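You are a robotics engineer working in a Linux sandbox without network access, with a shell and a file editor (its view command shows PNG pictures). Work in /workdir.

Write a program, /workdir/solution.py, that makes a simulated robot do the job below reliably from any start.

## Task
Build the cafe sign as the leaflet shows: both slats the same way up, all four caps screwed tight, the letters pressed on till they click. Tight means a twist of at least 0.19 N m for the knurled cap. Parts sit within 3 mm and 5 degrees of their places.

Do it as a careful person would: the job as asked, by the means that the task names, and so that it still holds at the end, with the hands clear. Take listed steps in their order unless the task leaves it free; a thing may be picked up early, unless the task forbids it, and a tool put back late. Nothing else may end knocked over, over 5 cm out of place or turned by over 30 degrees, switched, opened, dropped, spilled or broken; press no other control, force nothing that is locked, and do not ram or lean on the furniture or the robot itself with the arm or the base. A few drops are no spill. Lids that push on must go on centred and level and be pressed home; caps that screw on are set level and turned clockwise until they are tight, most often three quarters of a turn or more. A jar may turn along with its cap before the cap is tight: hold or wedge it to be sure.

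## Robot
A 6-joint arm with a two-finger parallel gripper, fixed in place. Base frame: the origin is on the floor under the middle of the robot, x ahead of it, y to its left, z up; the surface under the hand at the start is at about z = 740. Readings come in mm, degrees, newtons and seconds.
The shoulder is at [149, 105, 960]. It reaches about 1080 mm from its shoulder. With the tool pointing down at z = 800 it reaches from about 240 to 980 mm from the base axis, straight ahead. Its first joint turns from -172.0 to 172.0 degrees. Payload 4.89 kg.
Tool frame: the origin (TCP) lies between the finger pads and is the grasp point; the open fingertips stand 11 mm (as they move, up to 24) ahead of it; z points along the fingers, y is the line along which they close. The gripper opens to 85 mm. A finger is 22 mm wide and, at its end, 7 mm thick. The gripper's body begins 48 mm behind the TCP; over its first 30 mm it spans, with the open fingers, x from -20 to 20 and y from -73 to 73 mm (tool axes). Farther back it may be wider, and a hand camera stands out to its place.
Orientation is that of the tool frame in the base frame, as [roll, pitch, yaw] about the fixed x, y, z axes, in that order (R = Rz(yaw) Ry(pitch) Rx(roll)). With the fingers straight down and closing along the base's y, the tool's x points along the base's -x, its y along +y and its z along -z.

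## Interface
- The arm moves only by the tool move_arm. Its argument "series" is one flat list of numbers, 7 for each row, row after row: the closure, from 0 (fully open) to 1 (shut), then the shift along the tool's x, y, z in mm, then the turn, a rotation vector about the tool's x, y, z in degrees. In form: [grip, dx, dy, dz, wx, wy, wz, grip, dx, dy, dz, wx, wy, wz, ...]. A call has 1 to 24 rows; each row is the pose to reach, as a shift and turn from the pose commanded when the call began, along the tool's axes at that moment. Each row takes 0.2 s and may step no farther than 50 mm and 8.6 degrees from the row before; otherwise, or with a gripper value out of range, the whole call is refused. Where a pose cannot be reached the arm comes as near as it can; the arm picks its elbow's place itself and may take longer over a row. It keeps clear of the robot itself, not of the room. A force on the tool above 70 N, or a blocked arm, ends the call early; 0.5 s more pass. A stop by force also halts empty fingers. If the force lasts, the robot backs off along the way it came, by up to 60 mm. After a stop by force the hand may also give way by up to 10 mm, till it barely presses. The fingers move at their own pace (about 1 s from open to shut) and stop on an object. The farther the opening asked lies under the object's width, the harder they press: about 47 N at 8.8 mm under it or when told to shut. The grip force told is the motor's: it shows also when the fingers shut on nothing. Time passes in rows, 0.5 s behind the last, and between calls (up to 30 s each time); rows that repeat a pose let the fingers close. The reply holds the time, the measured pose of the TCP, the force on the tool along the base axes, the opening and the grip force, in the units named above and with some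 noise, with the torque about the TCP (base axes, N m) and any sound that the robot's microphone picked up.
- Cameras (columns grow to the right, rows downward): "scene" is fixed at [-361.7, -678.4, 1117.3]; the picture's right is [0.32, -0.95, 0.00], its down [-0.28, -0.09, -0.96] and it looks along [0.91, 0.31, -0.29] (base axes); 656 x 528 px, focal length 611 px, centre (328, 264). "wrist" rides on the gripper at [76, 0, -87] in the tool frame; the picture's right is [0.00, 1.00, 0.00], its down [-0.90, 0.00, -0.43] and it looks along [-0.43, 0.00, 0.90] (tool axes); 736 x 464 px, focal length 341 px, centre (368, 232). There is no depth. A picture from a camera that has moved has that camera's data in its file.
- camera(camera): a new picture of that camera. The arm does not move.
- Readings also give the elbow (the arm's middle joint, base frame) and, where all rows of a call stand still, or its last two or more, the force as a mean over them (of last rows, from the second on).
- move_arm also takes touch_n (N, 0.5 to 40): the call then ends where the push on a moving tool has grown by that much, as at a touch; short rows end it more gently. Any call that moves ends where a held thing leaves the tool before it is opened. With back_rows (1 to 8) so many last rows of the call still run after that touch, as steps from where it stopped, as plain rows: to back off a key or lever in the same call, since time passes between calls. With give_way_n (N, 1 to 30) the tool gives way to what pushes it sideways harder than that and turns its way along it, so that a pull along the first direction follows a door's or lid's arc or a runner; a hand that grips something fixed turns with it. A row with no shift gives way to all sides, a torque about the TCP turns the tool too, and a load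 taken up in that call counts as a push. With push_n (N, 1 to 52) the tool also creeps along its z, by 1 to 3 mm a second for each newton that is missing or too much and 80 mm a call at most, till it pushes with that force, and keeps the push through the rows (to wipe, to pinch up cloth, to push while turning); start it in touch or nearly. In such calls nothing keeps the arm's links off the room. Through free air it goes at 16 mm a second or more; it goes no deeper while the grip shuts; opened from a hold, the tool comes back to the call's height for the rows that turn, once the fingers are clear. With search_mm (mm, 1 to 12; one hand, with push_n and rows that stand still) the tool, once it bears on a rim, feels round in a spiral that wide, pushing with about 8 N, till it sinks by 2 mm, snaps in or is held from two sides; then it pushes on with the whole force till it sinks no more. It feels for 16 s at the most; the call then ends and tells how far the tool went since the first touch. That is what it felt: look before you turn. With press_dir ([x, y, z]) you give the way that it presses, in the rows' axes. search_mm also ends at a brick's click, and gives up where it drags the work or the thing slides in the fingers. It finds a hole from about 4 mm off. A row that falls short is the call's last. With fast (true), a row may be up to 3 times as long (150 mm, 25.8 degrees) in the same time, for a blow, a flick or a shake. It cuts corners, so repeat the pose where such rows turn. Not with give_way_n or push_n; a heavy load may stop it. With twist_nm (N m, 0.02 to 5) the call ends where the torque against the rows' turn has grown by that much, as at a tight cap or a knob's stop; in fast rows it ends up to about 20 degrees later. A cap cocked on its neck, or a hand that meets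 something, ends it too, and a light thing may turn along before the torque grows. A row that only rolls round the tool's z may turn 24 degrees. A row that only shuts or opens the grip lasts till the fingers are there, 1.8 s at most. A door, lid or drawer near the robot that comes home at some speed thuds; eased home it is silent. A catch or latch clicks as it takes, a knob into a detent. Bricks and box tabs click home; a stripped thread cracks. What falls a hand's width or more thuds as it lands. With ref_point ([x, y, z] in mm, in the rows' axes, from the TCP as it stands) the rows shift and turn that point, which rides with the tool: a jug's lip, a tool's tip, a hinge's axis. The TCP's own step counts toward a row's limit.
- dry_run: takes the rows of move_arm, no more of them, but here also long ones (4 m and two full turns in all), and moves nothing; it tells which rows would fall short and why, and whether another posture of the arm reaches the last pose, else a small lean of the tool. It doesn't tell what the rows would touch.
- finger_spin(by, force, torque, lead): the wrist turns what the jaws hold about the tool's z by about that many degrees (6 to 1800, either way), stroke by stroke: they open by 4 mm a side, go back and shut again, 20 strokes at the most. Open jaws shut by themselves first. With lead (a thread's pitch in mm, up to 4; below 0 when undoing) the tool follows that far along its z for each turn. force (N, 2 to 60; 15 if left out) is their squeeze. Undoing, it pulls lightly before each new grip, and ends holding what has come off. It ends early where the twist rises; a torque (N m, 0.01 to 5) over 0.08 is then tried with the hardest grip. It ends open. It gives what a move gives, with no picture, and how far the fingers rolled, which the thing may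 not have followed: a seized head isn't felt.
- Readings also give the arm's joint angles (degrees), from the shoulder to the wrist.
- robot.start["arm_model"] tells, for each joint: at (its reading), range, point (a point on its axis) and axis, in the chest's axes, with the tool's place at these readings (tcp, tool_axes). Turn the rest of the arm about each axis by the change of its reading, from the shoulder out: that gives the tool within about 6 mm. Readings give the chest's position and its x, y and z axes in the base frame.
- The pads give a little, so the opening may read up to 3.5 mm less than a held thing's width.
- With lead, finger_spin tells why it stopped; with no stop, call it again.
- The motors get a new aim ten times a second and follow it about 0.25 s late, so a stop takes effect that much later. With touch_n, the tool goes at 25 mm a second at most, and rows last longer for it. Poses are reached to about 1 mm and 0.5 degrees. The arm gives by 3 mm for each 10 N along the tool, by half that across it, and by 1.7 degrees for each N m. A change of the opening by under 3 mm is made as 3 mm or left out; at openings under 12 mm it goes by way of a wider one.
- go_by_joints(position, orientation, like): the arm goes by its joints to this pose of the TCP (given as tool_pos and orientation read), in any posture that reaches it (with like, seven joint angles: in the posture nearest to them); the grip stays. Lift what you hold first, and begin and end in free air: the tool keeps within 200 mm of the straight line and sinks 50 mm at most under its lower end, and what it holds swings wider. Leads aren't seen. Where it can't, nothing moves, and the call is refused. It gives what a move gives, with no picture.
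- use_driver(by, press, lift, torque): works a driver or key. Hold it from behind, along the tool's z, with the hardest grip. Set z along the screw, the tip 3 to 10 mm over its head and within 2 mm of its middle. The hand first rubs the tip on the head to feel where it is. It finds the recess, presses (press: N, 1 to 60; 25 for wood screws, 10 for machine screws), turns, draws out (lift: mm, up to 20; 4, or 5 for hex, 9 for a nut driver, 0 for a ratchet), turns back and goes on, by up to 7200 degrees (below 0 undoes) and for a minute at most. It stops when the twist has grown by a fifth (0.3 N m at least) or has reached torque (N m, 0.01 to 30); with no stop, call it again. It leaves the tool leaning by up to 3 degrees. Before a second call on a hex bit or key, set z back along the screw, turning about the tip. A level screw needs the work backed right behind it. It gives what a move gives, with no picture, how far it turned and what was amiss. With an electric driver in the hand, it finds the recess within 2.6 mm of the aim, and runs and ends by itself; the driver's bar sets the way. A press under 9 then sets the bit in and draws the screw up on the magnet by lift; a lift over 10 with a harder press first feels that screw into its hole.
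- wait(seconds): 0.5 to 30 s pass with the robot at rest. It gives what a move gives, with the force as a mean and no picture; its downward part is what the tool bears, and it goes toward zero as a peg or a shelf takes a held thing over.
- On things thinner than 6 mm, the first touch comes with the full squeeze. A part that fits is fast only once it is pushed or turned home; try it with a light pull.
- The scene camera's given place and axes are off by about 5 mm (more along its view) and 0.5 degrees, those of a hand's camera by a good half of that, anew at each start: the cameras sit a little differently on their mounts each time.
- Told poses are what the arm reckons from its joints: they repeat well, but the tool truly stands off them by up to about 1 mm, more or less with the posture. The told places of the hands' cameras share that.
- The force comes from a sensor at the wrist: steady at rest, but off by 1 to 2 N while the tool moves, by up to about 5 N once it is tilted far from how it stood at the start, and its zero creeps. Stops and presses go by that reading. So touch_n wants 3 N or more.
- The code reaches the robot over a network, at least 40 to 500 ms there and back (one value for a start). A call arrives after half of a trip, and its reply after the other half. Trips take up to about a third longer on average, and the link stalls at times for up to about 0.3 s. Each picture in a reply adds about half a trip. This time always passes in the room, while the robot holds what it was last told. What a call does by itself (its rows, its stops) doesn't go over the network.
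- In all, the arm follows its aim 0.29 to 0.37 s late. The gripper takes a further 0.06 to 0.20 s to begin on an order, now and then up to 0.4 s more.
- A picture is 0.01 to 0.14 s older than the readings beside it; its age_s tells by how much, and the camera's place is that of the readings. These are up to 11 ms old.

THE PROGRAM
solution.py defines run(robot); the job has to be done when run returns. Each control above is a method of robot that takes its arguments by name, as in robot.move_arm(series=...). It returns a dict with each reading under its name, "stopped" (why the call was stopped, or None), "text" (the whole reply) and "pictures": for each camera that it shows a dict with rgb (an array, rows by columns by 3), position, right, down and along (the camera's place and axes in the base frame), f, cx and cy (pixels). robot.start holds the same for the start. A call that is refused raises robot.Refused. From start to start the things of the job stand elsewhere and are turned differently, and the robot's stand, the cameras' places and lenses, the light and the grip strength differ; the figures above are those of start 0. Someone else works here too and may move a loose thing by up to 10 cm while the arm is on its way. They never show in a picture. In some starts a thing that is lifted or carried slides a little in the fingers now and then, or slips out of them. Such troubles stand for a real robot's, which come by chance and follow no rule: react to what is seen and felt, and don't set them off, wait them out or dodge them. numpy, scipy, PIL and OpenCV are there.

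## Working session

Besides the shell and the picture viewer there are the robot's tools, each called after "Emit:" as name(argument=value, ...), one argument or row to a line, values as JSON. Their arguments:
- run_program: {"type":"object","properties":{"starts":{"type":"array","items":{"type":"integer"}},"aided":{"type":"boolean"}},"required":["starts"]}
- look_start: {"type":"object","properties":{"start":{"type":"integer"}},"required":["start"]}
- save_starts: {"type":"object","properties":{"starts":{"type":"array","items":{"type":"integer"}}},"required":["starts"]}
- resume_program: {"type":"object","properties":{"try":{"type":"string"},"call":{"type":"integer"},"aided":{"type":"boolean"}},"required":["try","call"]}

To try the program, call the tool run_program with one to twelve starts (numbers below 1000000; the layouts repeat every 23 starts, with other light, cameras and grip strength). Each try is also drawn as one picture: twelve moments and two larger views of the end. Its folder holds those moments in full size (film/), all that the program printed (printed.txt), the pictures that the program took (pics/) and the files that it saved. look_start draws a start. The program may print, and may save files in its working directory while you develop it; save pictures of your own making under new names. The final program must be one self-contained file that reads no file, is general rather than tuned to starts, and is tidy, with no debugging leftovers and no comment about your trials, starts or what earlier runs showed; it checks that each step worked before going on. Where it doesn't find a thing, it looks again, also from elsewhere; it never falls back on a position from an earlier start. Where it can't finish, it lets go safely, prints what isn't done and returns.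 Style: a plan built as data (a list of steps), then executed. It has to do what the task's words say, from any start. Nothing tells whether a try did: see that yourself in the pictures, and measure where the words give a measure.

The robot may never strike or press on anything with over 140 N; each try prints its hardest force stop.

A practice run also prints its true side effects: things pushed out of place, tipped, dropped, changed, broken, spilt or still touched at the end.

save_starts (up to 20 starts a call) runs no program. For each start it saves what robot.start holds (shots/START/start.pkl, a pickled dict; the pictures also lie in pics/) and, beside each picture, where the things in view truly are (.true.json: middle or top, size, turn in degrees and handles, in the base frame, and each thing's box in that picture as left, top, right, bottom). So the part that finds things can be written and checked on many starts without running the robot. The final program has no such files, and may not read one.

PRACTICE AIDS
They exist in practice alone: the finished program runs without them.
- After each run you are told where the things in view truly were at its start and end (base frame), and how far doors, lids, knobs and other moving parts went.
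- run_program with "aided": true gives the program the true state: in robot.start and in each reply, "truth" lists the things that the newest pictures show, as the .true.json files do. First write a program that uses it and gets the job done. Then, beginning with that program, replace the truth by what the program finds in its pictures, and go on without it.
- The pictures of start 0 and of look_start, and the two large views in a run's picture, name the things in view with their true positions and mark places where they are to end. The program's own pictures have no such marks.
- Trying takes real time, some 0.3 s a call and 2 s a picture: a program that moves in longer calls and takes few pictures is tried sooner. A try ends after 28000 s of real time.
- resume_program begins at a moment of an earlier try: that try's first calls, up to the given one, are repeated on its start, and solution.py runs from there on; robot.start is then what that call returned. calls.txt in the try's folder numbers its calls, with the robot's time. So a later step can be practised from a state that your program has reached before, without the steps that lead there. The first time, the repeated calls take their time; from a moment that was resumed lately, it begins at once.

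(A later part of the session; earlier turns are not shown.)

```bash
cd /workdir; cat src/b_arm.py src/c_bench.py
```

```text
# ---------------------------------------------------------------- the arm

NEAREST = 290.0


class Arm:
    """Moves the hand to absolute poses and keeps the newest readings."""

    def __init__(self, robot):
        self.robot, self.table, self.sounds = robot, TABLE_HEIGHT, ""
        self.note(robot.start)
        self.opening = self.width
        model = robot.start["arm_model"]
        point, axis = np.array(model["point"]), np.array(model["axis"])
        self.shoulder = point[0] + robot.start["chest position"] - UP * TABLE_HEIGHT
        self.side_offset = (point[5] - point[0]) @ axis[1]
        self.links = [norm(np.cross(point[b] - point[a], axis[1])) for a, b in ((1, 3), (3, 4))]
        self.wrist_offset = abs((point[6] - point[5]) @ axis[5])
        self.hand_length = abs((model["tcp"] - point[5]) @ axis[6])

    def note(self, reply):
        self.reply, self.width = reply, reply["width"]
        self.sounds += str(reply.get("heard") or "")
        if reply.get("heard") or reply.get("stopped"): log('   reply', reply.get("heard"), (reply.get("stopped") or '')[:70], reply['tool_pos'], reply['force'], reply['wrist_torque'], reply['width'])  #DBG
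        self.pose = shift(*np.subtract(reply["tool_pos"], UP * self.table))
        self.pose[:3, :3] = Rotation.from_euler("xyz", reply["orientation"], degrees=True).as_matrix()

    def polar(self, point):
        """Bearing and distance of a point from the first joint's axis."""
        x, y = point[:2] - self.shoulder[:2]
        return np.degrees(np.arctan2(y, x)), np.hypot(x, y)

    def at_polar(self, bearing, distance, z):
        return apply(shift(*self.shoulder[:2]) @ turn(z=bearing), (distance, 0, z))

    def above(self, place, z):
        """The hand pointing down over a place, or as near as it gets, its camera on the robot's side."""
        bearing, distance = self.polar(place)
        return flat(*self.at_polar(bearing, np.clip(distance, NEAREST + 60, 820), z), bearing) @ HAND_DOWN

    def posture(self, pose):
        """How much more the arm could stretch at this pose, and how far its last joint is rolled."""
        wrist = apply(pose, -UP * self.hand_length)
        bearing, distance = self.polar(wrist)
        side = turn(z=bearing - np.degrees(np.arcsin(min(1, self.side_offset / distance))))[:3, 1]
        back = unit(np.cross(side, pose[:3, 2]))
        span = norm(np.cross(wrist + self.wrist_offset * back - self.shoulder, side))
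        roll = np.degrees(np.arctan2(back @ pose[:3, 1], back @ pose[:3, 0]))
        return sum(self.links) - span, roll

    def reaches(self, pose, spare=8.0):
        left, roll = self.posture(pose)
        return left >= spare and abs(roll) < 169 and self.polar(pose[:3, 3])[1] >= NEAREST

    def follow(self, poses, **options):
        """Runs through the poses, one a row. Tells whether it got to the last."""
        closure = float(np.clip(1 - self.opening / 85, 0, 1))
        origin = self.pose
        for first in range(0, len(poses), 24):
            rows = poses[first:first + 24]
            series = [float(v) for row in rows for v in (closure, *twist_of(inv(origin) @ row))]
            self.note(self.robot.move_arm(series=series, **options))
            if self.reply["stopped"]:
                return False
            origin = rows[-1]
        return True

    def slide(self, way, step=20.0, rest=0, **options):
        """Moves straight without turning."""
        count = int(norm(way) / step) + 1
        poses = [shift(*np.multiply(way, k / count)) @ self.pose for k in range(1, count + 1)]
        return self.follow(poses + poses[-1:] * rest, **options)

    def set_opening(self, opening):
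        self.opening = opening
        self.follow([self.pose] * 2)

    def roll(self, angle, **options):
        """Turns the hand about its own axis; clockwise from above, if it points down."""
        steps = np.linspace(0, angle, int(abs(angle) / 23.5) + 2)[1:]
        return self.follow([self.pose @ turn(z=step) for step in steps], **options)

    def settle(self, target, near=0.3, straight=0.15):
        """Takes out what a move has left over. The arm skips tiny moves, so each gets a detour."""
        for _ in range(8):
            spin = twist_of(inv(self.pose) @ target)[3:]
            if norm(spin * [0.4, 0.4, 1]) <= straight:
                break
            self.follow([self.pose @ turn(*spin - 1.5 * unit(spin))])
            self.follow([self.pose @ turn(*twist_of(inv(self.pose) @ target)[3:])] * 2)
        for _ in range(5):
            way = target[:3, 3] - self.pose[:3, 3]
            if norm(way * [1, 1, 0.2]) <= near:
                break
            if way[2] > -1.5:
                self.slide(way + 3 * UP, rest=1)
            self.slide(target[:3, 3] - self.pose[:3, 3], rest=2)

    def attitude(self, pose):
        """Heading and lean of the hand. The heading is counted so that it never wraps the last joint."""
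        lean = swing(-UP, pose[:3, 2])
        joint = self.polar(pose[:3, 3])[0] + self.posture(pose)[1]
        return np.r_[joint + wrap(yaw_of(turn(*-lean) @ pose @ HAND_DOWN) - joint), lean]

    def route(self, start, end):
        """Rows along the straight line between two poses, bent round the robot where it comes near."""
        a, b = (np.r_[pose[:3, 3], self.attitude(pose)] for pose in (start, end))
        count = int(max(norm((b - a)[:3]) / 40, norm((b - a)[3:]) / 7.5)) + 1
        rows = []
        for row in np.linspace(a, b, count + 1)[1:]:
            bearing, distance = self.polar(row)
            place = self.at_polar(bearing, max(distance, NEAREST), row[2])
            rows.append(shift(*place) @ turn(*row[4:]) @ turn(z=row[3]) @ HAND_DOWN)
        return rows

    def travel(self, *stops, height):
        """Rises to the height, passes over the stops and comes down at the last one."""
        poses = [self.pose, *(shift(z=max(0, height - pose[2, 3])) @ pose for pose in (self.pose, *stops)), stops[-1]]
        rows = [row for a, b in zip(poses, poses[1:]) if not np.allclose(a, b) for row in self.route(a, b)]
        if not self.follow(rows + poses[-1:] * 2):
            raise Setback(f"the arm was stopped on its way ({self.reply['stopped']})")


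# ---------------------------------------------------------------- what is on the bench

CRUISE, LOOKOUT, SURVEY_HEIGHT = 100.0, 160.0, 305.0
CAMERA_IN_TOOL = np.array([76.4, 0.0, -87.4])
STUDS = grid([-STUD_X, STUD_X], [-STUD_Y, STUD_Y], [BOARD.height])


@dataclass(frozen=True)
class Seat:
    """A part's place on the board.

    The part rests `perch` above it on the tips of its studs or pins, and `rest` above it once it
    is on them but not yet fastened.
    """
    shape: Prism
    x: float
    y: float
    z: float
    perch: float
    rest: float = 0.0

    def on(self, board, gap=0.0):
        return board @ shift(self.x, self.y, self.z + gap)


WHITE_SEAT, TEAL_SEAT = Seat(WHITE_SLAT, 0, STUD_Y, 38, 14), Seat(TEAL_SLAT, 0, -STUD_Y, 38, 14)


class Bench:
    """Looks at the bench and keeps track of what lies where."""

    def __init__(self, robot):
        self.robot, self.arm = robot, Arm(robot)
        told = View(robot.start["pictures"]["wrist"]).told
        self.camera, self.gain = shift(*CAMERA_IN_TOOL @ self.arm.pose[:3, :3].T @ told[:3, :3]), 1.0
        self.board = self.table = self.held = None
        self.loose, self.fitted, self.leaflet, self.racks = [], [], [], []
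        self.surveys, self.poor_spots = 0, []

    def look(self, pose=None, height=CRUISE):
        """A picture from the wrist, taken at rest, here or with the hand at the given pose."""
        if pose is not None:
            self.arm.travel(pose, height=height)
        self.arm.note(self.robot.wait(seconds=0.5))
        picture = self.robot.camera(camera="wrist")["pictures"]["wrist"]
        keep(picture, self)  #DBG
        return View(picture, self.camera, self.gain, self.arm.pose, self.arm.width)

    def in_hand(self):
        return [Thing(self.held.shape, self.arm.pose @ self.held.pose)] if self.held else []

    def on_board(self):
        return ([Thing(STUD, self.board @ shift(*stud)) for stud in STUDS]
                + [Thing(seat.shape, seat.on(self.board)) for seat in self.fitted])

    def obstacles(self):
        return [Thing(BOARD, self.board), *self.on_board(), *self.loose, *self.leaflet, *self.racks]

    def table_spots(self, nearest, farthest):
        """Points that are surely on the table, since they lie among the things that were found on it."""
        points = lattice(self.board[:3, 3], 800, 20).reshape(-1, 3)
        distance = norm(points[:, :2] - self.arm.shoulder[:2], axis=1)
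        return points[(self.table.find_simplex(points[:, :2]) >= 0) & (nearest < distance) & (distance < farthest)]

    def note_small(self, view):
        """Notes the small parts in this view, in place of what older or poorer views showed there."""
        covers = [thing for thing in self.obstacles() if thing not in self.loose or not thing.shape.small]
        found = find_small(view, [thing for thing in covers if thing.shape is not RACK] + self.in_hand())
        for thing in found:
            rivals = [old for old in self.loose if old.shape.small and old.distance(thing.place) < 6]
            if all(thing.blur < max(old.blur, 1.0) for old in rivals):
                self.loose = [old for old in self.loose if old not in rivals] + [thing]

    def note_slats(self, views, centre, half):
        """Notes the slats that are still loose, on their rack or off it."""
        for seat in (TEAL_SEAT, WHITE_SEAT):
            for level in () if seat in self.fitted else (RACK.height, 0.0):
                pose = spot_large(views, seat.shape, centre, half, level, self.leaflet)
                if pose is not None and self.note_slat(views, seat.shape, pose):
                    break

    def note_slat(self, views, shape, pose):
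        slat = fit_large(views, shape, pose)
        log(' slat', shape.name, twist_of(slat.pose), slat.support)  #DBG
        if slat.support > 0.55:
            self.loose = [old for old in self.loose if old.shape is not shape] + [slat]
        return slat.support > 0.55

    def survey(self):
        """Looks over the bench from two rings of places, which differ from one survey to the next."""
        arm, scene = self.arm, View(self.robot.start["pictures"]["scene"])
        middle = arm.polar(scene.on_level(scene.centre, 0)[0] if self.board is None else self.board[:3, 3])[0]
        aside, ahead = [(0, 0), (14, 60), (-14, -60)][self.surveys % 3]
        way = 1 if arm.polar(arm.pose[:3, 3])[0] < middle else -1
        self.surveys, arm.opening = self.surveys + 1, 85
        views = [self.look(arm.above(arm.at_polar(middle + aside + way * bearing, 450 + ahead, 0), SURVEY_HEIGHT), SURVEY_HEIGHT)
                 for bearing in spread(45, 45)]
        if self.table is None:
            balance = TABLE_COLOUR / np.median(views[1].rgb[views[1].free > 0], 0)
            self.gain *= balance
            for view in views:
                view.rgb *= balance
        centre = self.spot_board(views, arm.at_polar(middle, 650, 0), 750)
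        middle = middle if centre is None else arm.polar(centre[:3, 3])[0]
        places = [arm.at_polar(middle + aside - way * bearing, 750 + ahead, 0) for bearing in spread(48, 24)]
        views += [self.look(arm.above(place, SURVEY_HEIGHT)) for place in places if wood_share(views, place) > 0.5]
        board = self.spot_board(views, arm.at_polar(middle, 650, 0), 750)
        if board is None:
            raise Setback("the board is not to be seen")
        self.board, self.loose = board, []
        foot = spot_large(views, LEAFLET, board[:3, 3], 600)
        if foot is not None:
            self.leaflet = [Thing(LEAFLET, foot @ LEAFLET_FROM_FOOT)]
        self.note_slats(views, board[:3, 3], 650)
        for view in views:
            self.note_small(view)
        if self.table is None:
            self.racks = [Thing(RACK, slat.pose @ shift(z=-RACK.height)) for slat in self.loose if slat.place[2] > 8]
            sure = [thing for thing in self.obstacles() if thing.support > 0.8 and thing.shape is not LEAFLET]
            self.table = Delaunay(np.vstack([apply(thing.pose, thing.shape.corners)[:, :2] for thing in sure]))
        log('survey', len(views), twist_of(board), [(t.shape.name, *t.place[:2].round().tolist(), round(t.support, 2)) for t in self.loose])  #DBG

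    def calibrate_camera(self):
        """Looks at one bare spot of the table from all sides."""
        spots = self.table_spots(430, 740)
        room = np.min([np.minimum(thing.distance(spots) * (4 if thing.shape.small else 1), 260)
                       for thing in self.obstacles() + self.poor_spots], 0)
        room[np.min([thing.distance(spots) for thing in self.leaflet], 0, initial=999) < 180] = 0
        spot = spots[room.argmax()]
        self.poor_spots.append(Thing(CAP, shift(*spot)))
        frame = flat(*spot, self.arm.polar(spot)[0])
        self.arm.travel(frame @ flat(0, 0, SURVEY_HEIGHT, 60) @ HAND_DOWN, height=0)
        views = [self.look(frame @ turn(*lean) @ flat(0, 0, distance, roll) @ HAND_DOWN) for *lean, roll, distance in (
            (0, 0, 135, 120), (25, 0, 60, 150), (0, 0, 0, 100), (0, -25, 0, 150),
            (0, 20, 0, 150), (-25, 0, -60, 150), (0, 0, -135, 120))]
        self.camera, level = calibrate(views, self.camera, spot, self.obstacles())
        self.arm.table += level
        self.arm.note(self.arm.reply)
        bare = [rgb[seen] for rgb, seen in (view.colours(lattice(spot, 120, 5), self.obstacles()) for view in views)]
        self.gain *= TABLE_COLOUR / np.median(np.vstack(bare), 0)

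    def spot_board(self, views, centre, half):
        """The board's pose, found anew by its colour or by that of the white slat on it; or None."""
        seat = WHITE_SEAT if WHITE_SEAT in self.fitted else Seat(BOARD, 0, 0, 0, 0)
        pose = spot_large(views, seat.shape, centre, half, seat.z, self.leaflet + self.in_hand())
        if pose is None:
            return None
        pose = fit_large(views, seat.shape, pose, self.in_hand()).pose
        if self.board is not None and pose[:3, 0] @ self.board[:3, 0] < 0:
            pose = pose @ turn(z=180)
        return pose @ inv(seat.on(np.eye(4)))

    def track_board(self, view, slack=SLIDING):
        """Corrects the board's pose, and tells whether it is still about where it was."""
        seen = fit(view, BOARD, self.board, slack, self.on_board() + self.in_hand() + self.loose, WIDE)
        log(' board', twist_of(inv(self.board) @ seen.pose)[[0, 1, 5]], seen.support); draw(view, [seen], 'board', self.on_board() + self.in_hand())  #DBG
        if seen.support > 0.55:
            self.board = seen.pose
        return seen.support > 0.55

    def view_board(self):
        """Looks across the whole board, after searching for it if it has been moved."""
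        arm = self.arm
        for _ in range(2):
            poses = [self.board @ turn(z=yaw) @ shift(x, 0, LOOKOUT) @ HAND_DOWN
                     for x in (0, -30, 30, -60, 60, -100, 100, -150, 150) for yaw in (90, -90)]
            poses = [pose for pose in poses if arm.reaches(pose) and abs(arm.posture(pose)[1]) < 115]
            if poses:
                view = self.look(min(poses[:2], key=lambda pose: norm(pose - self.board @ shift(z=LOOKOUT))
                                     + abs(arm.attitude(pose)[0] - arm.attitude(arm.pose)[0]) / 20))
                if self.track_board(view):
                    return view
            view = self.look(arm.above(self.board[:3, 3], SURVEY_HEIGHT))
            board = self.spot_board([view], self.board[:3, 3], 400)
            if board is not None:
                self.board = board
            elif not self.held:
                self.survey()
        raise Setback("the board is not where it was")

    def view_part(self, view, seat, gap):
        """The part at a seat as this view shows it, and whether it sits there as it should."""
        shape, pose = seat.shape, seat.on(self.board, gap)
        covers = [thing for thing in self.on_board() if norm(thing.place - seat.on(self.board)[:3, 3]) > 1]
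        part = fit(view, shape, pose, (3, 3, 0, 0, 0, 3) if shape.small else (3, 3, 5, 1, 3, 3), covers, WIDE)
        off = twist_of(inv(pose) @ part.pose)
        log(' check', shape.name, off, part.support); draw(view, [part], 'check', covers)  #DBG
        return part, part.support > 0.5 and norm(off[:3]) < 2.8 and norm(off[3:5]) < 1.5 and abs(off[5]) < 4
```

```bash
cd /workdir; cat src/d_build.py; cat build.sh; cat dev/dbg.py
```

```text
# ---------------------------------------------------------------- handling the parts

PLAY, SQUEEZE = 10.0, 12.0
CAP_TORQUE = 0.28


@dataclass
class Grasp:
    """The hand's pose in the frame of a part, and the part's width between the fingers."""
    hand: np.ndarray
    width: float
    cost: float
    lean: float
    direct: bool = False


def grasps(shape, lean):
    """The ways to take a shape with the hand leaning so far from upright, to either side."""
    if shape.round:
        holds = [(0, 0, 3.5, yaw, 2 * shape.radius, 0) for yaw in range(0, 360, 10)]
    elif shape.small:
        holds = [(-7 if shape is LETTERS["F"] else 0, 0, 3, yaw, 40, 0) for yaw in (0, 180)]
        holds += [(0, 0 if shape is LETTERS["A"] else 9, 3, yaw, 32, 150) for yaw in (90, -90)]
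    else:
        holds = [(x, 0, -11, yaw, 52, 3 * abs(x)) for x in spread(20, 20) for yaw in (0, 180)]
    for x, y, lowest, yaw, width, cost in holds:
        for angle in {lean, -lean}:
            corner = 11 * np.sin(np.radians(angle))
            tips = flat(x, y, lowest, yaw) @ shift(corner, 0, abs(corner)) @ turn(y=-angle) @ HAND_DOWN
            yield Grasp(tips @ shift(z=-tip_reach(width)), width, cost + 8 * lean, lean)


class Builder(Bench):
    """The actions that the plan is made of. Each raises Setback unless it has seen or felt its result."""

    def clearance(self, pose, opening, part=None):
        """How near the hand at this pose comes to anything but the part."""
        points = apply(pose, hand_points(opening))
        others = [thing for thing in self.obstacles() if thing is not part and (thing.shape is not RACK or opening < 55)]
        return min(points[:, 2].min() + 8, *(thing.distance(points).min() for thing in others))

    def plan_grasp(self, part, seat):
        """The best grasp within reach, or None. It is direct if the part can go on to its seat in it."""
        arm, choices = self.arm, []
        for lean in (0, 12, 22, 30, 38, 46):
            for grasp in grasps(part.shape, lean):
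                hand, there = part.pose @ grasp.hand, seat.on(self.board) @ grasp.hand
                if not all(arm.reaches(shift(z=z) @ hand, 8 if lean < 46 else 2) for z in (0, 80)):
                    continue
                grasp.direct = not (lean and part.shape.small) and (part.shape.round or arm.reaches(there))
                ends = [hand, there] if grasp.direct and not part.shape.round else [hand]
                room = self.clearance(hand, grasp.width + PLAY, part)
                grasp.cost += max(abs(arm.posture(end)[1]) for end in ends) / 2 + 400 * (not grasp.direct)
                grasp.cost += 4 * max(0, 10 - room) ** 2
                if room > 0.5 and (grasp.direct or part.shape.small):
                    choices.append(grasp)
            if choices and part.shape.small:
                break
        return min(choices, key=lambda grasp: grasp.cost, default=None)

    def approach(self, seat):
        """Finds a part for the seat and makes sure of it from close by. Gives it with its grasp."""
        arm, shape, surveyed = self.arm, seat.shape, False
        for _ in range(10):
            guesses = [thing for thing in self.loose if thing.shape is shape] or [
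                thing for thing in self.loose if thing.shape.tone is shape.tone is ORANGE and thing.blur > 0.8]
            plans = [(guess, grasp) for guess in guesses if (grasp := self.plan_grasp(guess, seat))]
            if not plans:
                if surveyed:
                    break
                self.survey()
                surveyed = True
                continue
            guess, grasp = min(plans, key=lambda plan: plan[1].cost - 300 * plan[0].support)
            arm.opening = grasp.width + PLAY
            backed = [guess.pose @ grasp.hand @ shift(x, 0, -80) for x in (-30, 0)]
            view = self.look(next(filter(arm.reaches, backed), backed[-1]))
            slats = [thing for thing in self.loose if not thing.shape.small]
            self.loose.remove(guess)
            self.note_small(view)
            for slat in () if shape.small else slats:
                self.note_slat([view], slat.shape, slat.pose)
            there = [thing for thing in self.loose if norm(thing.place - guess.place) < 12]
            log(' approach', shape.name, guess.place, grasp.lean, grasp.cost, [(t.shape.name, t.place - guess.place, t.support) for t in there]); draw(view, there, 'approach')  #DBG
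            if there and there[0].shape is shape and (grasp := self.plan_grasp(there[0], seat)):
                return there[0], grasp
            if not there:
                self.look_round(guess.place)
        raise Setback(f"no {shape.name} was found where the hand can take it")

    def look_round(self, place):
        """Notes what lies round a place from which a part has gone."""
        self.arm.opening = 85
        view = self.look(self.arm.above(place, SURVEY_HEIGHT))
        self.note_slats([view], place, 400)
        self.note_small(view)

    def grips(self, width):
        return -4 < self.arm.width - width < 2.5 and self.arm.reply["grasp_force"] > 5

    def pick_up(self, part, grasp):
        arm, above = self.arm, shift(z=22) @ part.pose @ grasp.hand
        arm.opening = grasp.width + PLAY
        arm.travel(above, height=CRUISE if norm(twist_of(inv(arm.pose) @ above)[3:]) > 12 else above[2, 3] + 30)
        arm.settle(above, 0.7, 0.6)
        if not arm.slide(part.pose[:3] @ grasp.hand[:, 3] - arm.pose[:3, 3], 4, touch_n=6):
            raise Setback(f"the fingers met something beside the {part.shape.name}")
        arm.set_opening(grasp.width - SQUEEZE)
        view = self.look()
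        seen = fit(view, part.shape, part.pose, reaches=WIDE)
        log(' gripped', grasp.lean, arm.width, arm.reply['grasp_force'], twist_of(inv(part.pose) @ seen.pose)[[0, 1, 5]], seen.support, arm.posture(arm.pose)); draw(view, [seen], 'grip')  #DBG
        if not self.grips(grasp.width) or seen.support < 0.4:
            raise Setback(f"the fingers did not get the {part.shape.name}")
        self.loose.remove(part)
        self.held = Thing(part.shape, inv(arm.pose) @ seen.pose, seen.support)
        self.held_width, self.taken_from = grasp.width, seen.pose

    def let_go(self):
        self.held = None
        self.arm.set_opening(min(85, self.arm.width + PLAY + 1))

    def set_down(self, twists=(0, 30, -30, 60, -60)):
        """Puts a small part on a free spot within easy reach, and a slat back where it came from."""
        arm, held = self.arm, self.held
        if held.shape.small:
            spots = self.table_spots(430, 850)
            room = np.min([thing.distance(spots) for thing in self.obstacles()], 0)
            order = np.argsort(norm(spots - arm.pose[:3, 3], axis=1) - 20 * np.minimum(room, 65))
            turned = yaw_of(arm.pose @ held.pose) - arm.polar(arm.pose[:3, 3])[0]
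            places = (flat(*spots[i], arm.polar(spots[i])[0] + turned + twist) for i in order[:80] for twist in twists)
            place = next((place for place in places if arm.reaches(place @ inv(held.pose))
                          and self.clearance(place @ inv(held.pose), self.held_width + PLAY) > 6), self.taken_from)
        else:
            place = self.taken_from
        self.carry(shift(z=16) @ place @ inv(held.pose))
        arm.slide(-18 * UP, 2, touch_n=4)
        log(' set down', twist_of(inv(place) @ arm.pose @ held.pose))  #DBG
        self.let_go()
        self.loose.append(Thing(held.shape, place, 1.0, 1.0))

    def carry(self, hand):
        """Takes the held part to where the hand has this pose. A slat is turned well clear of the leaflet."""
        arm, stops = self.arm, [hand]
        if not self.held.shape.small and norm(twist_of(inv(arm.pose) @ hand)[3:]) > 15:
            bearing, distance = arm.polar(self.board[:3, 3])
            place = arm.at_polar(bearing, min(distance, max(600, distance - 90)), CRUISE)
            stops = [shift(*place - pose[:3, 3]) @ pose for pose in (arm.pose, hand)] + stops
        arm.travel(*stops, height=CRUISE)

    def fetch(self, seat):
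        """Takes a part for the seat. One that can't go there as it lies is first put down better."""
        for _ in range(3):
            part, grasp = self.approach(seat)
            self.pick_up(part, grasp)
            if grasp.direct:
                return
            self.set_down(*() if grasp.lean else [(60, -60, 30, -30)])
        raise Setback(f"the {seat.shape.name} can't be held the way that its seat needs")

    def track_held(self, view):
        """Corrects the held part's pose in the hand, since it may have slid."""
        arm, held, shape = self.arm, self.held, self.held.shape
        if not self.grips(self.held_width):
            raise Setback(f"the {shape.name} is no longer in the fingers")
        poses = [shift(z=-drop) @ arm.pose @ held.pose for drop in range(-2, 15, 2)]
        sunk = best(fit(view, shape, pose, (0.1, 0.1, 3, 0, 0, 1) if shape.small else (1, 1, 3, 1, 3, 1)) for pose in poses)
        turned = best(fit(view, shape, pose, (2, 2, 3, 6, 6, 3), reaches=WIDE) for pose in poses)
        seen = turned if turned.support > sunk.support + 0.2 else sunk
        log(' held', twist_of(inv(arm.pose @ held.pose) @ sunk.pose), sunk.support, twist_of(inv(arm.pose @ held.pose) @ turned.pose), turned.support); draw(view, [seen], 'held')  #DBG
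        if seen.support < 0.5 * held.support:
            raise Setback(f"the {shape.name} has turned in the fingers")
        held.pose = inv(arm.pose) @ seen.pose

    def over_stud(self, seat):
        """A heading for the hand over a stud from which the camera sees both edges of that corner."""
        outward = np.degrees(np.arctan2(np.sign(seat.y), np.sign(seat.x)))
        hands = {aside: seat.on(self.board, 25) @ turn(z=outward + 180 + aside) @ HAND_DOWN for aside in spread(90, 45)}
        return hands[min(hands, key=lambda aside: abs(self.arm.posture(hands[aside])[1]) + 0.7 * abs(aside))]

    def line_up(self, seat, nudge):
        """Holds the part just above the tips of its studs or pins, as the camera sees both."""
        arm, shape, spin = self.arm, seat.shape, np.eye(4)
        for _ in range(3):
            if shape.round:
                spin = turn(z=yaw_of(inv(self.board) @ self.over_stud(seat) @ self.held.pose))
            hover = seat.on(self.board, seat.perch + 14) @ spin @ inv(self.held.pose)
            if not arm.reaches(hover, 3):
                raise Setback(f"the seat of the {shape.name} is out of reach")
            self.carry(hover)
            view = self.look()
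            self.track_held(view)
            before = self.board
            if self.track_board(view, SLIDING if shape.small else (0, 3, 0, 0, 0, 1)) and (
                    shape.small or norm(twist_of(inv(before) @ self.board)) < 2):
                break
            self.view_board()
        else:
            raise Setback("the board keeps moving")
        board = self.board if shape.small else before
        if shape.tone is ORANGE:
            covers = [thing for thing in self.on_board() if thing.shape.small] + self.in_hand()
            slat = fit(view, WHITE_SLAT, WHITE_SEAT.on(board), (3, 3, 0.3, 0, 0, 1), covers)
            log(' print', twist_of(inv(WHITE_SEAT.on(board)) @ slat.pose), slat.support)  #DBG
            board = slat.pose @ inv(WHITE_SEAT.on(np.eye(4))) if slat.support > 0.5 else board
        if shape is SPACER: st = fit(view, STUD, seat.on(board), (2, 2, 0, 0, 0, 0), self.in_hand()); log(' stud', (inv(arm.pose) @ st.pose)[:2, 3] - (inv(arm.pose) @ seat.on(board))[:2, 3], st.support)  #DBG
        arm.settle(seat.on(board, seat.perch + 4) @ flat(*nudge) @ spin @ inv(self.held.pose))
        log(' lined', twist_of(inv(seat.on(board) @ spin) @ arm.pose @ self.held.pose), arm.posture(arm.pose))  #DBG

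    def gap(self, seat):
        return (self.arm.pose @ self.held.pose)[2, 3] - seat.z

    def engaged(self, seat):
        """Whether the held part has gone down over its studs or pins."""
        if self.gap(seat) > seat.rest + 2:
            self.track_held(self.look())
        log(' gap', self.gap(seat), self.arm.reply['force'], self.arm.reply['wrist_torque'])  #DBG
        return self.gap(seat) <= seat.rest + 2

    def insert(self, seat):
        """Lowers the held part on to its seat, feeling for the studs or pins if it lands on them."""
        arm = self.arm
        for nudge in ((0, 0, 0, 0), (0.8, 0, 0, 0), (-0.8, 0, 0, 0), (0, 0.6, 0, 0.3), (0, -0.6, 0, -0.3)):
            self.line_up(seat, nudge)
            arm.slide((seat.rest - 2.5 - self.gap(seat)) * UP, 1.8, touch_n=4)
            if self.engaged(seat):
                return
            arm.follow([arm.pose] * 2, push_n=6, search_mm=2.5)
            log(' searched', arm.reply['text'][:200].replace('\n', ' '))  #DBG
            if self.engaged(seat):
                return
        raise Setback(f"the {seat.shape.name} does not go down on to its seat")

    def push_till_click(self, forces):
        for force in forces:
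            if "snap" not in self.arm.sounds:
                self.arm.follow([self.arm.pose] * 5, push_n=force)
                log(' push', force, self.arm.pose[:3, 3], self.arm.reply['force'])  #DBG
        self.arm.follow([self.arm.pose] * 3, push_n=2)
        return "snap" in self.arm.sounds

    def mount(self, seat):
        """Brings a part to its seat and makes sure that it stays there."""
        self.draw_board_near()
        self.fetch(seat)
        self.arm.sounds = ""
        self.insert(seat)
        if seat.shape.tone is ORANGE:
            self.push_till_click((18, 32))
        self.let_go()
        part, seated = self.view_part(self.view_board(), seat, seat.rest * (seat.shape is CAP))
        if not seated:
            if part.support > 0.5:
                self.loose.append(part)
            raise Setback(f"the {seat.shape.name} is not seen in its place")
        self.fitted.append(seat)

    def hand_over(self, seat, hand):
        """Brings the open hand to a pose over a fitted part, wherever the board is by now."""
        relative = inv(self.board) @ hand
        while not self.track_board(self.look(shift(z=8) @ self.board @ relative)):
            self.view_board()
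            raise Setback("the board has been moved")
        self.arm.settle(self.board @ relative, 0.3, 0.6)

    def press_home(self, seat):
        """Presses on a letter with the fingertips, unless it has clicked already."""
        arm = self.arm
        if "snap" in arm.sounds:
            return
        hands = [seat.on(self.board, 22) @ grasp.hand for grasp in grasps(seat.shape, 0) if grasp.width == 40]
        arm.opening = 24
        self.hand_over(seat, min(hands, key=lambda hand: abs(arm.posture(hand)[1])))
        arm.slide(-14 * UP, 2, touch_n=4)
        if not self.push_till_click((30, 42, 52, 52)):
            raise Setback(f"the {seat.shape.name} did not click")

    def tighten(self, seat):
        """Runs a cap down its thread in long turns of the wrist, then tries it with the full twist."""
        arm, width = self.arm, 2 * CAP.radius
        hand = seat.on(self.board, 25 + tip_reach(width)) @ HAND_DOWN
        arm.opening = width + PLAY
        self.hand_over(seat, hand @ turn(z=arm.posture(hand)[1] - 162))
        if not arm.slide(-21 * UP, 4, touch_n=6):
            raise Setback("the fingers met something beside the cap")
        for _ in range(8):
            arm.set_opening(width - 5)
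            free = arm.roll(324, twist_nm=0.2, push_n=4)
            log(' stroke', free, arm.pose[:3, 3], arm.posture(arm.pose)[1], arm.reply['force'], arm.reply['wrist_torque'], arm.width, arm.reply['grasp_force'])  #DBG
            if not free:
                break
            arm.set_opening(width + PLAY)
            arm.roll(-324)
        for _ in range(2):
            arm.note(self.robot.finger_spin(by=720, force=15, torque=CAP_TORQUE, lead=1.0))
            log(' spin', arm.pose[:3, 3], arm.reply.get('fingers rolled'), arm.reply.get('strokes'))  #DBG
            if "torque asked" in (arm.reply["stopped"] or ""):
                break
        else:
            raise Setback("the cap does not get tight")
        self.let_go()
        if not self.view_part(self.view_board(), seat, 0)[1]:
            raise Setback("the cap is not seen down on the slat")

    def out_of_reach(self, board):
        """By how much each stud lies too far off for an upright hand above it."""
        return np.array([12 - self.arm.posture(board @ shift(x, y, CRUISE) @ HAND_DOWN)[0] for x, y, _ in STUDS])

    def plan_pull(self):
        """The stud and the pull on it that bring the board nearest without running it into anything."""
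        choices = []
        for stud in apply(self.board, STUDS[self.out_of_reach(self.board) < 75]):
            bearing, lever = self.arm.polar(stud)[0], stud - self.board[:3, 3]
            for aside, length in grid(spread(60, 15), [15, 30, 45]):
                pull = turn(z=bearing + aside)[:3, 0] * -length
                spin = np.degrees(np.cross(lever, pull)[2] / (lever @ lever + 150 ** 2))
                board = flat(*stud + pull, spin) @ shift(*-stud) @ self.board
                rim = apply(board, BOARD.rim.points + 17 * UP)
                hits = [thing for thing in self.loose + self.racks + self.leaflet if thing.distance(rim).min() < min(
                    20 if thing.shape.small else 12, thing.distance(apply(self.board @ inv(board), rim)).min() - 1)]
                cost = norm(np.maximum(self.out_of_reach(board) + 6, 0)) + 0.1 * length + 0.02 * self.arm.polar(stud)[1]
                choices.append((cost + sum(10 if thing.shape.small else 100 for thing in hits), stud, pull))
        if not choices:
            raise Setback("the board is out of reach")
        return min(choices, key=lambda choice: choice[0])[1:]

    def draw_board_near(self):
        """Draws the board in by its studs, no farther than an upright hand needs to reach them all."""
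        arm = self.arm
        for _ in range(8):
            if self.out_of_reach(self.board).max() <= 0:
                return
            stud, pull = self.plan_pull()
            tips = flat(*stud[:2], 49 if self.fitted else 34, arm.polar(stud)[0])
            hands = [tips @ turn(y=-lean) @ HAND_DOWN @ shift(z=-tip_reach(0)) for lean in (0, 12, 24)]
            hand = next((hand for hand in hands if arm.reaches(shift(z=45) @ hand)), hands[-1])
            log(' pull', self.out_of_reach(self.board), stud, pull, tilt_of(hand))  #DBG
            arm.opening = 2 * CAP.radius + PLAY
            arm.travel(shift(z=24) @ hand, height=CRUISE)
            arm.settle(shift(z=24) @ hand, 0.7, 1.0)
            if arm.slide(-24 * UP, 4, touch_n=6):
                arm.set_opening(0)
                arm.slide(pull, 5, rest=1, touch_n=30)
                self.let_go()
            self.note_small(self.view_board())
        raise Setback("the board does not come within reach")

    def face_board(self):
        """Chooses the sign's top, the board being the same both ways: the slats need not be turned far."""
        self.view_board()
        ways = [turn(z=self.arm.polar(self.board[:3, 3])[0] - 90)] + [t.pose for t in self.loose if not t.shape.small]
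        if sum(way[:3, 0] @ self.board[:3, 0] for way in ways) < 0:
            self.board = self.board @ turn(z=180)

    def inspect(self):
        self.arm.opening = 85
        view = self.view_board()
        amiss = [seat.shape.name for seat in self.fitted
                 if seat.shape is not SPACER and not self.view_part(view, seat, 0)[1]]
        if amiss:
            raise Setback(f"not seen in place: {', '.join(amiss)}")

    def recover(self):
        """Empties the hand safely and lifts it clear. Looks for a part that has fallen out of it."""
        arm = self.arm
        arm.note(self.robot.wait(seconds=1.0))
        fallen = self.held and not self.grips(self.held_width)
        if self.held and not fallen:
            self.set_down()
        else:
            self.let_go()
        arm.slide(max(0.0, CRUISE - arm.pose[2, 3]) * UP)
        if fallen:
            self.look_round(arm.pose[:3, 3])

    def withdraw(self):
        bearing, distance = self.arm.polar(self.arm.pose[:3, 3])
        self.arm.travel(self.arm.above(self.arm.at_polar(bearing, min(distance, 550), 0), SURVEY_HEIGHT), height=LOOKOUT)


# ---------------------------------------------------------------- the plan

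@dataclass
class Step:
    goal: str
    action: Callable
    arguments: tuple = ()


def make_plan():
    corners = {f"{row} {side}": (x, y) for row, y in (("upper", STUD_Y), ("lower", -STUD_Y))
               for side, x in (("left", -STUD_X), ("right", STUD_X))}
    plan = [Step("find the board and the parts", Builder.survey),
            Step("calibrate the wrist camera", Builder.calibrate_camera),
            Step("choose the top of the sign", Builder.face_board),
            Step("have all studs within reach", Builder.draw_board_near)]
    for corner, (x, y) in corners.items():
        plan.append(Step(f"put a spacer on the {corner} stud", Builder.mount, (Seat(SPACER, x, y, 18, 34),)))
    plan += [Step("lay the white slat on the upper studs", Builder.mount, (WHITE_SEAT,)),
             Step("lay the teal slat on the lower studs", Builder.mount, (TEAL_SEAT,))]
    for corner, (x, y) in corners.items():
        seat = Seat(CAP, x, y, 43, 9, 3.4)
        plan += [Step(f"set a cap on the {corner} stud", Builder.mount, (seat,)),
                 Step(f"screw the {corner} cap tight", Builder.tighten, (seat,))]
    for name, x in LETTER_X.items():
        seat = Seat(LETTERS[name], x, STUD_Y, 43, 6, 1.2)
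        plan += [Step(f"set the letter {name} on its pins", Builder.mount, (seat,)),
                 Step(f"press the letter {name} till it clicks", Builder.press_home, (seat,))]
    return plan + [Step("check the finished sign", Builder.inspect)]


def attempt(builder, action, *arguments):
    """Runs an action and tells whether it worked."""
    try:
        action(builder, *arguments)
        return True
    except (Setback, builder.robot.Refused) as trouble:
        print(f"Setback: {trouble}")
        return False


def carry_out(builder, step, tries=5):
    for _ in range(tries):
        log('STEP', step.goal)  #DBG
        if attempt(builder, step.action, *step.arguments):
            return True
        any(attempt(builder, Builder.recover) for _ in range(3))
    return False


def run(robot):
    robot = Spy(robot)  #DBG
    builder, plan = Builder(robot), make_plan()
    while plan and carry_out(builder, plan[0]):
        plan.pop(0)
    attempt(builder, Builder.withdraw)
    print("Not done: " + "; ".join(step.goal for step in plan) if plan else "The sign is built.")
#!/bin/bash
# build.sh [final]
cd /workdir
if [ "$1" = final ]; then cat src/a_core.py src/a_see.py src/b_arm.py src/c_bench.py src/d_build.py | grep -v '#DBG' > solution.py
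else cat src/a_core.py src/a_see.py src/b_arm.py src/c_bench.py src/d_build.py dev/dbg.py $1 > solution.py; fi
cat src/a_core.py src/a_see.py src/b_arm.py src/c_bench.py src/d_build.py dev/dbg.py > dev/full.py
python3 -c "exec(open('solution.py').read()); make_plan()" && wc -l solution.py


def overlay(view,items,zoom=3,crop=None,covers=(),im=None):
    if im is None: im=cv2.resize(np.clip(view.rgb[:,:,::-1]+(1-view.free[...,None])*[25,0,0],0,255).astype('u1'),None,fx=zoom,fy=zoom,interpolation=cv2.INTER_CUBIC)
    allp=[]
    for shape,pose in items:
        for e in view.visible(shape,pose,covers):
            px=view.project(apply(pose,e.points)); q,n,f=view.match(e,pose,1.5); ok=f&(norm(q-px,axis=1)<1)
            for p,o in zip(px,ok): cv2.circle(im,tuple(int(v) for v in (p+.5)*zoom),1,(0,255,0) if o else (255,0,255),-1)
            allp.append(px)
    if crop and allp:
        c=np.vstack(allp); c=(c.min(0)+c.max(0))/2*zoom
        im=cv2.getRectSubPix(im,(crop,crop),(float(int(c[0]))+.5,float(int(c[1]))+.5))
    elif crop: im=cv2.resize(im,(crop,crop))
    return im
def tile(L,n):
    L=list(L); L+=[L[0]*0]*(-len(L)%n)
    return np.vstack([np.hstack(L[i:i+n]) for i in range(0,len(L),n)])
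import pickle,builtins
np.set_printoptions(suppress=True,precision=2,linewidth=250)
STATE=dict(call=0,t=0,pic=0,view=None,im=None,truth=None,live=False)
def fmt(x):
    if isinstance(x,(float,np.floating)): return f'{x:.2f}'
    if isinstance(x,(list,tuple,np.ndarray)): return '['+' '.join(fmt(v) for v in x)+']'
    return str(x)
def log(*a):
    line=f"{STATE['call']} {STATE['t']:.0f}s p{STATE['pic']} "+' '.join(fmt(x) for x in a)
    if STATE['live']: open('log.txt','a').write(line+'\n')
    else: builtins.print(line)
def keep(picture,bench):
    STATE['pic']+=1; p=dict(picture); p['png']=cv2.imencode('.jpg',p.pop('rgb'),[1,98,cv2.IMWRITE_JPEG_SAMPLING_FACTOR,cv2.IMWRITE_JPEG_SAMPLING_FACTOR_444])[1]
    pickle.dump(dict(pic=p,tool=bench.arm.pose,width=bench.arm.width,camera=bench.camera,gain=bench.gain,board=bench.board,truth=STATE['truth'],held=bench.held and (bench.held.shape.name,bench.held.pose),things=[(t.shape.name,t.pose) for t in (bench.obstacles() if bench.board is not None else [])]),open('views.pkl','ab'))
def draw(view,things,tag,covers=()):
    if STATE['live']: pickle.dump((STATE['pic'],tag,[(t.shape.name,t.pose) for t in things],[(t.shape.name,t.pose) for t in covers]),open('draws.pkl','ab'))
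class Spy:
    def __init__(s,r):
        global print
        s.r=r; STATE['live']=True
        def print(m): log('!!',m); builtins.print(f"[{STATE['call']}]",m[:90])
    def __getattr__(s,n):
        v=getattr(s.r,n)
        if n in('start','Refused'): return v
        def call(**k):
            STATE['call']+=1; r=v(**k); STATE['t']=r.get('time_s',STATE['t']); STATE['truth']=r.get('truth'); return r
        return call
```

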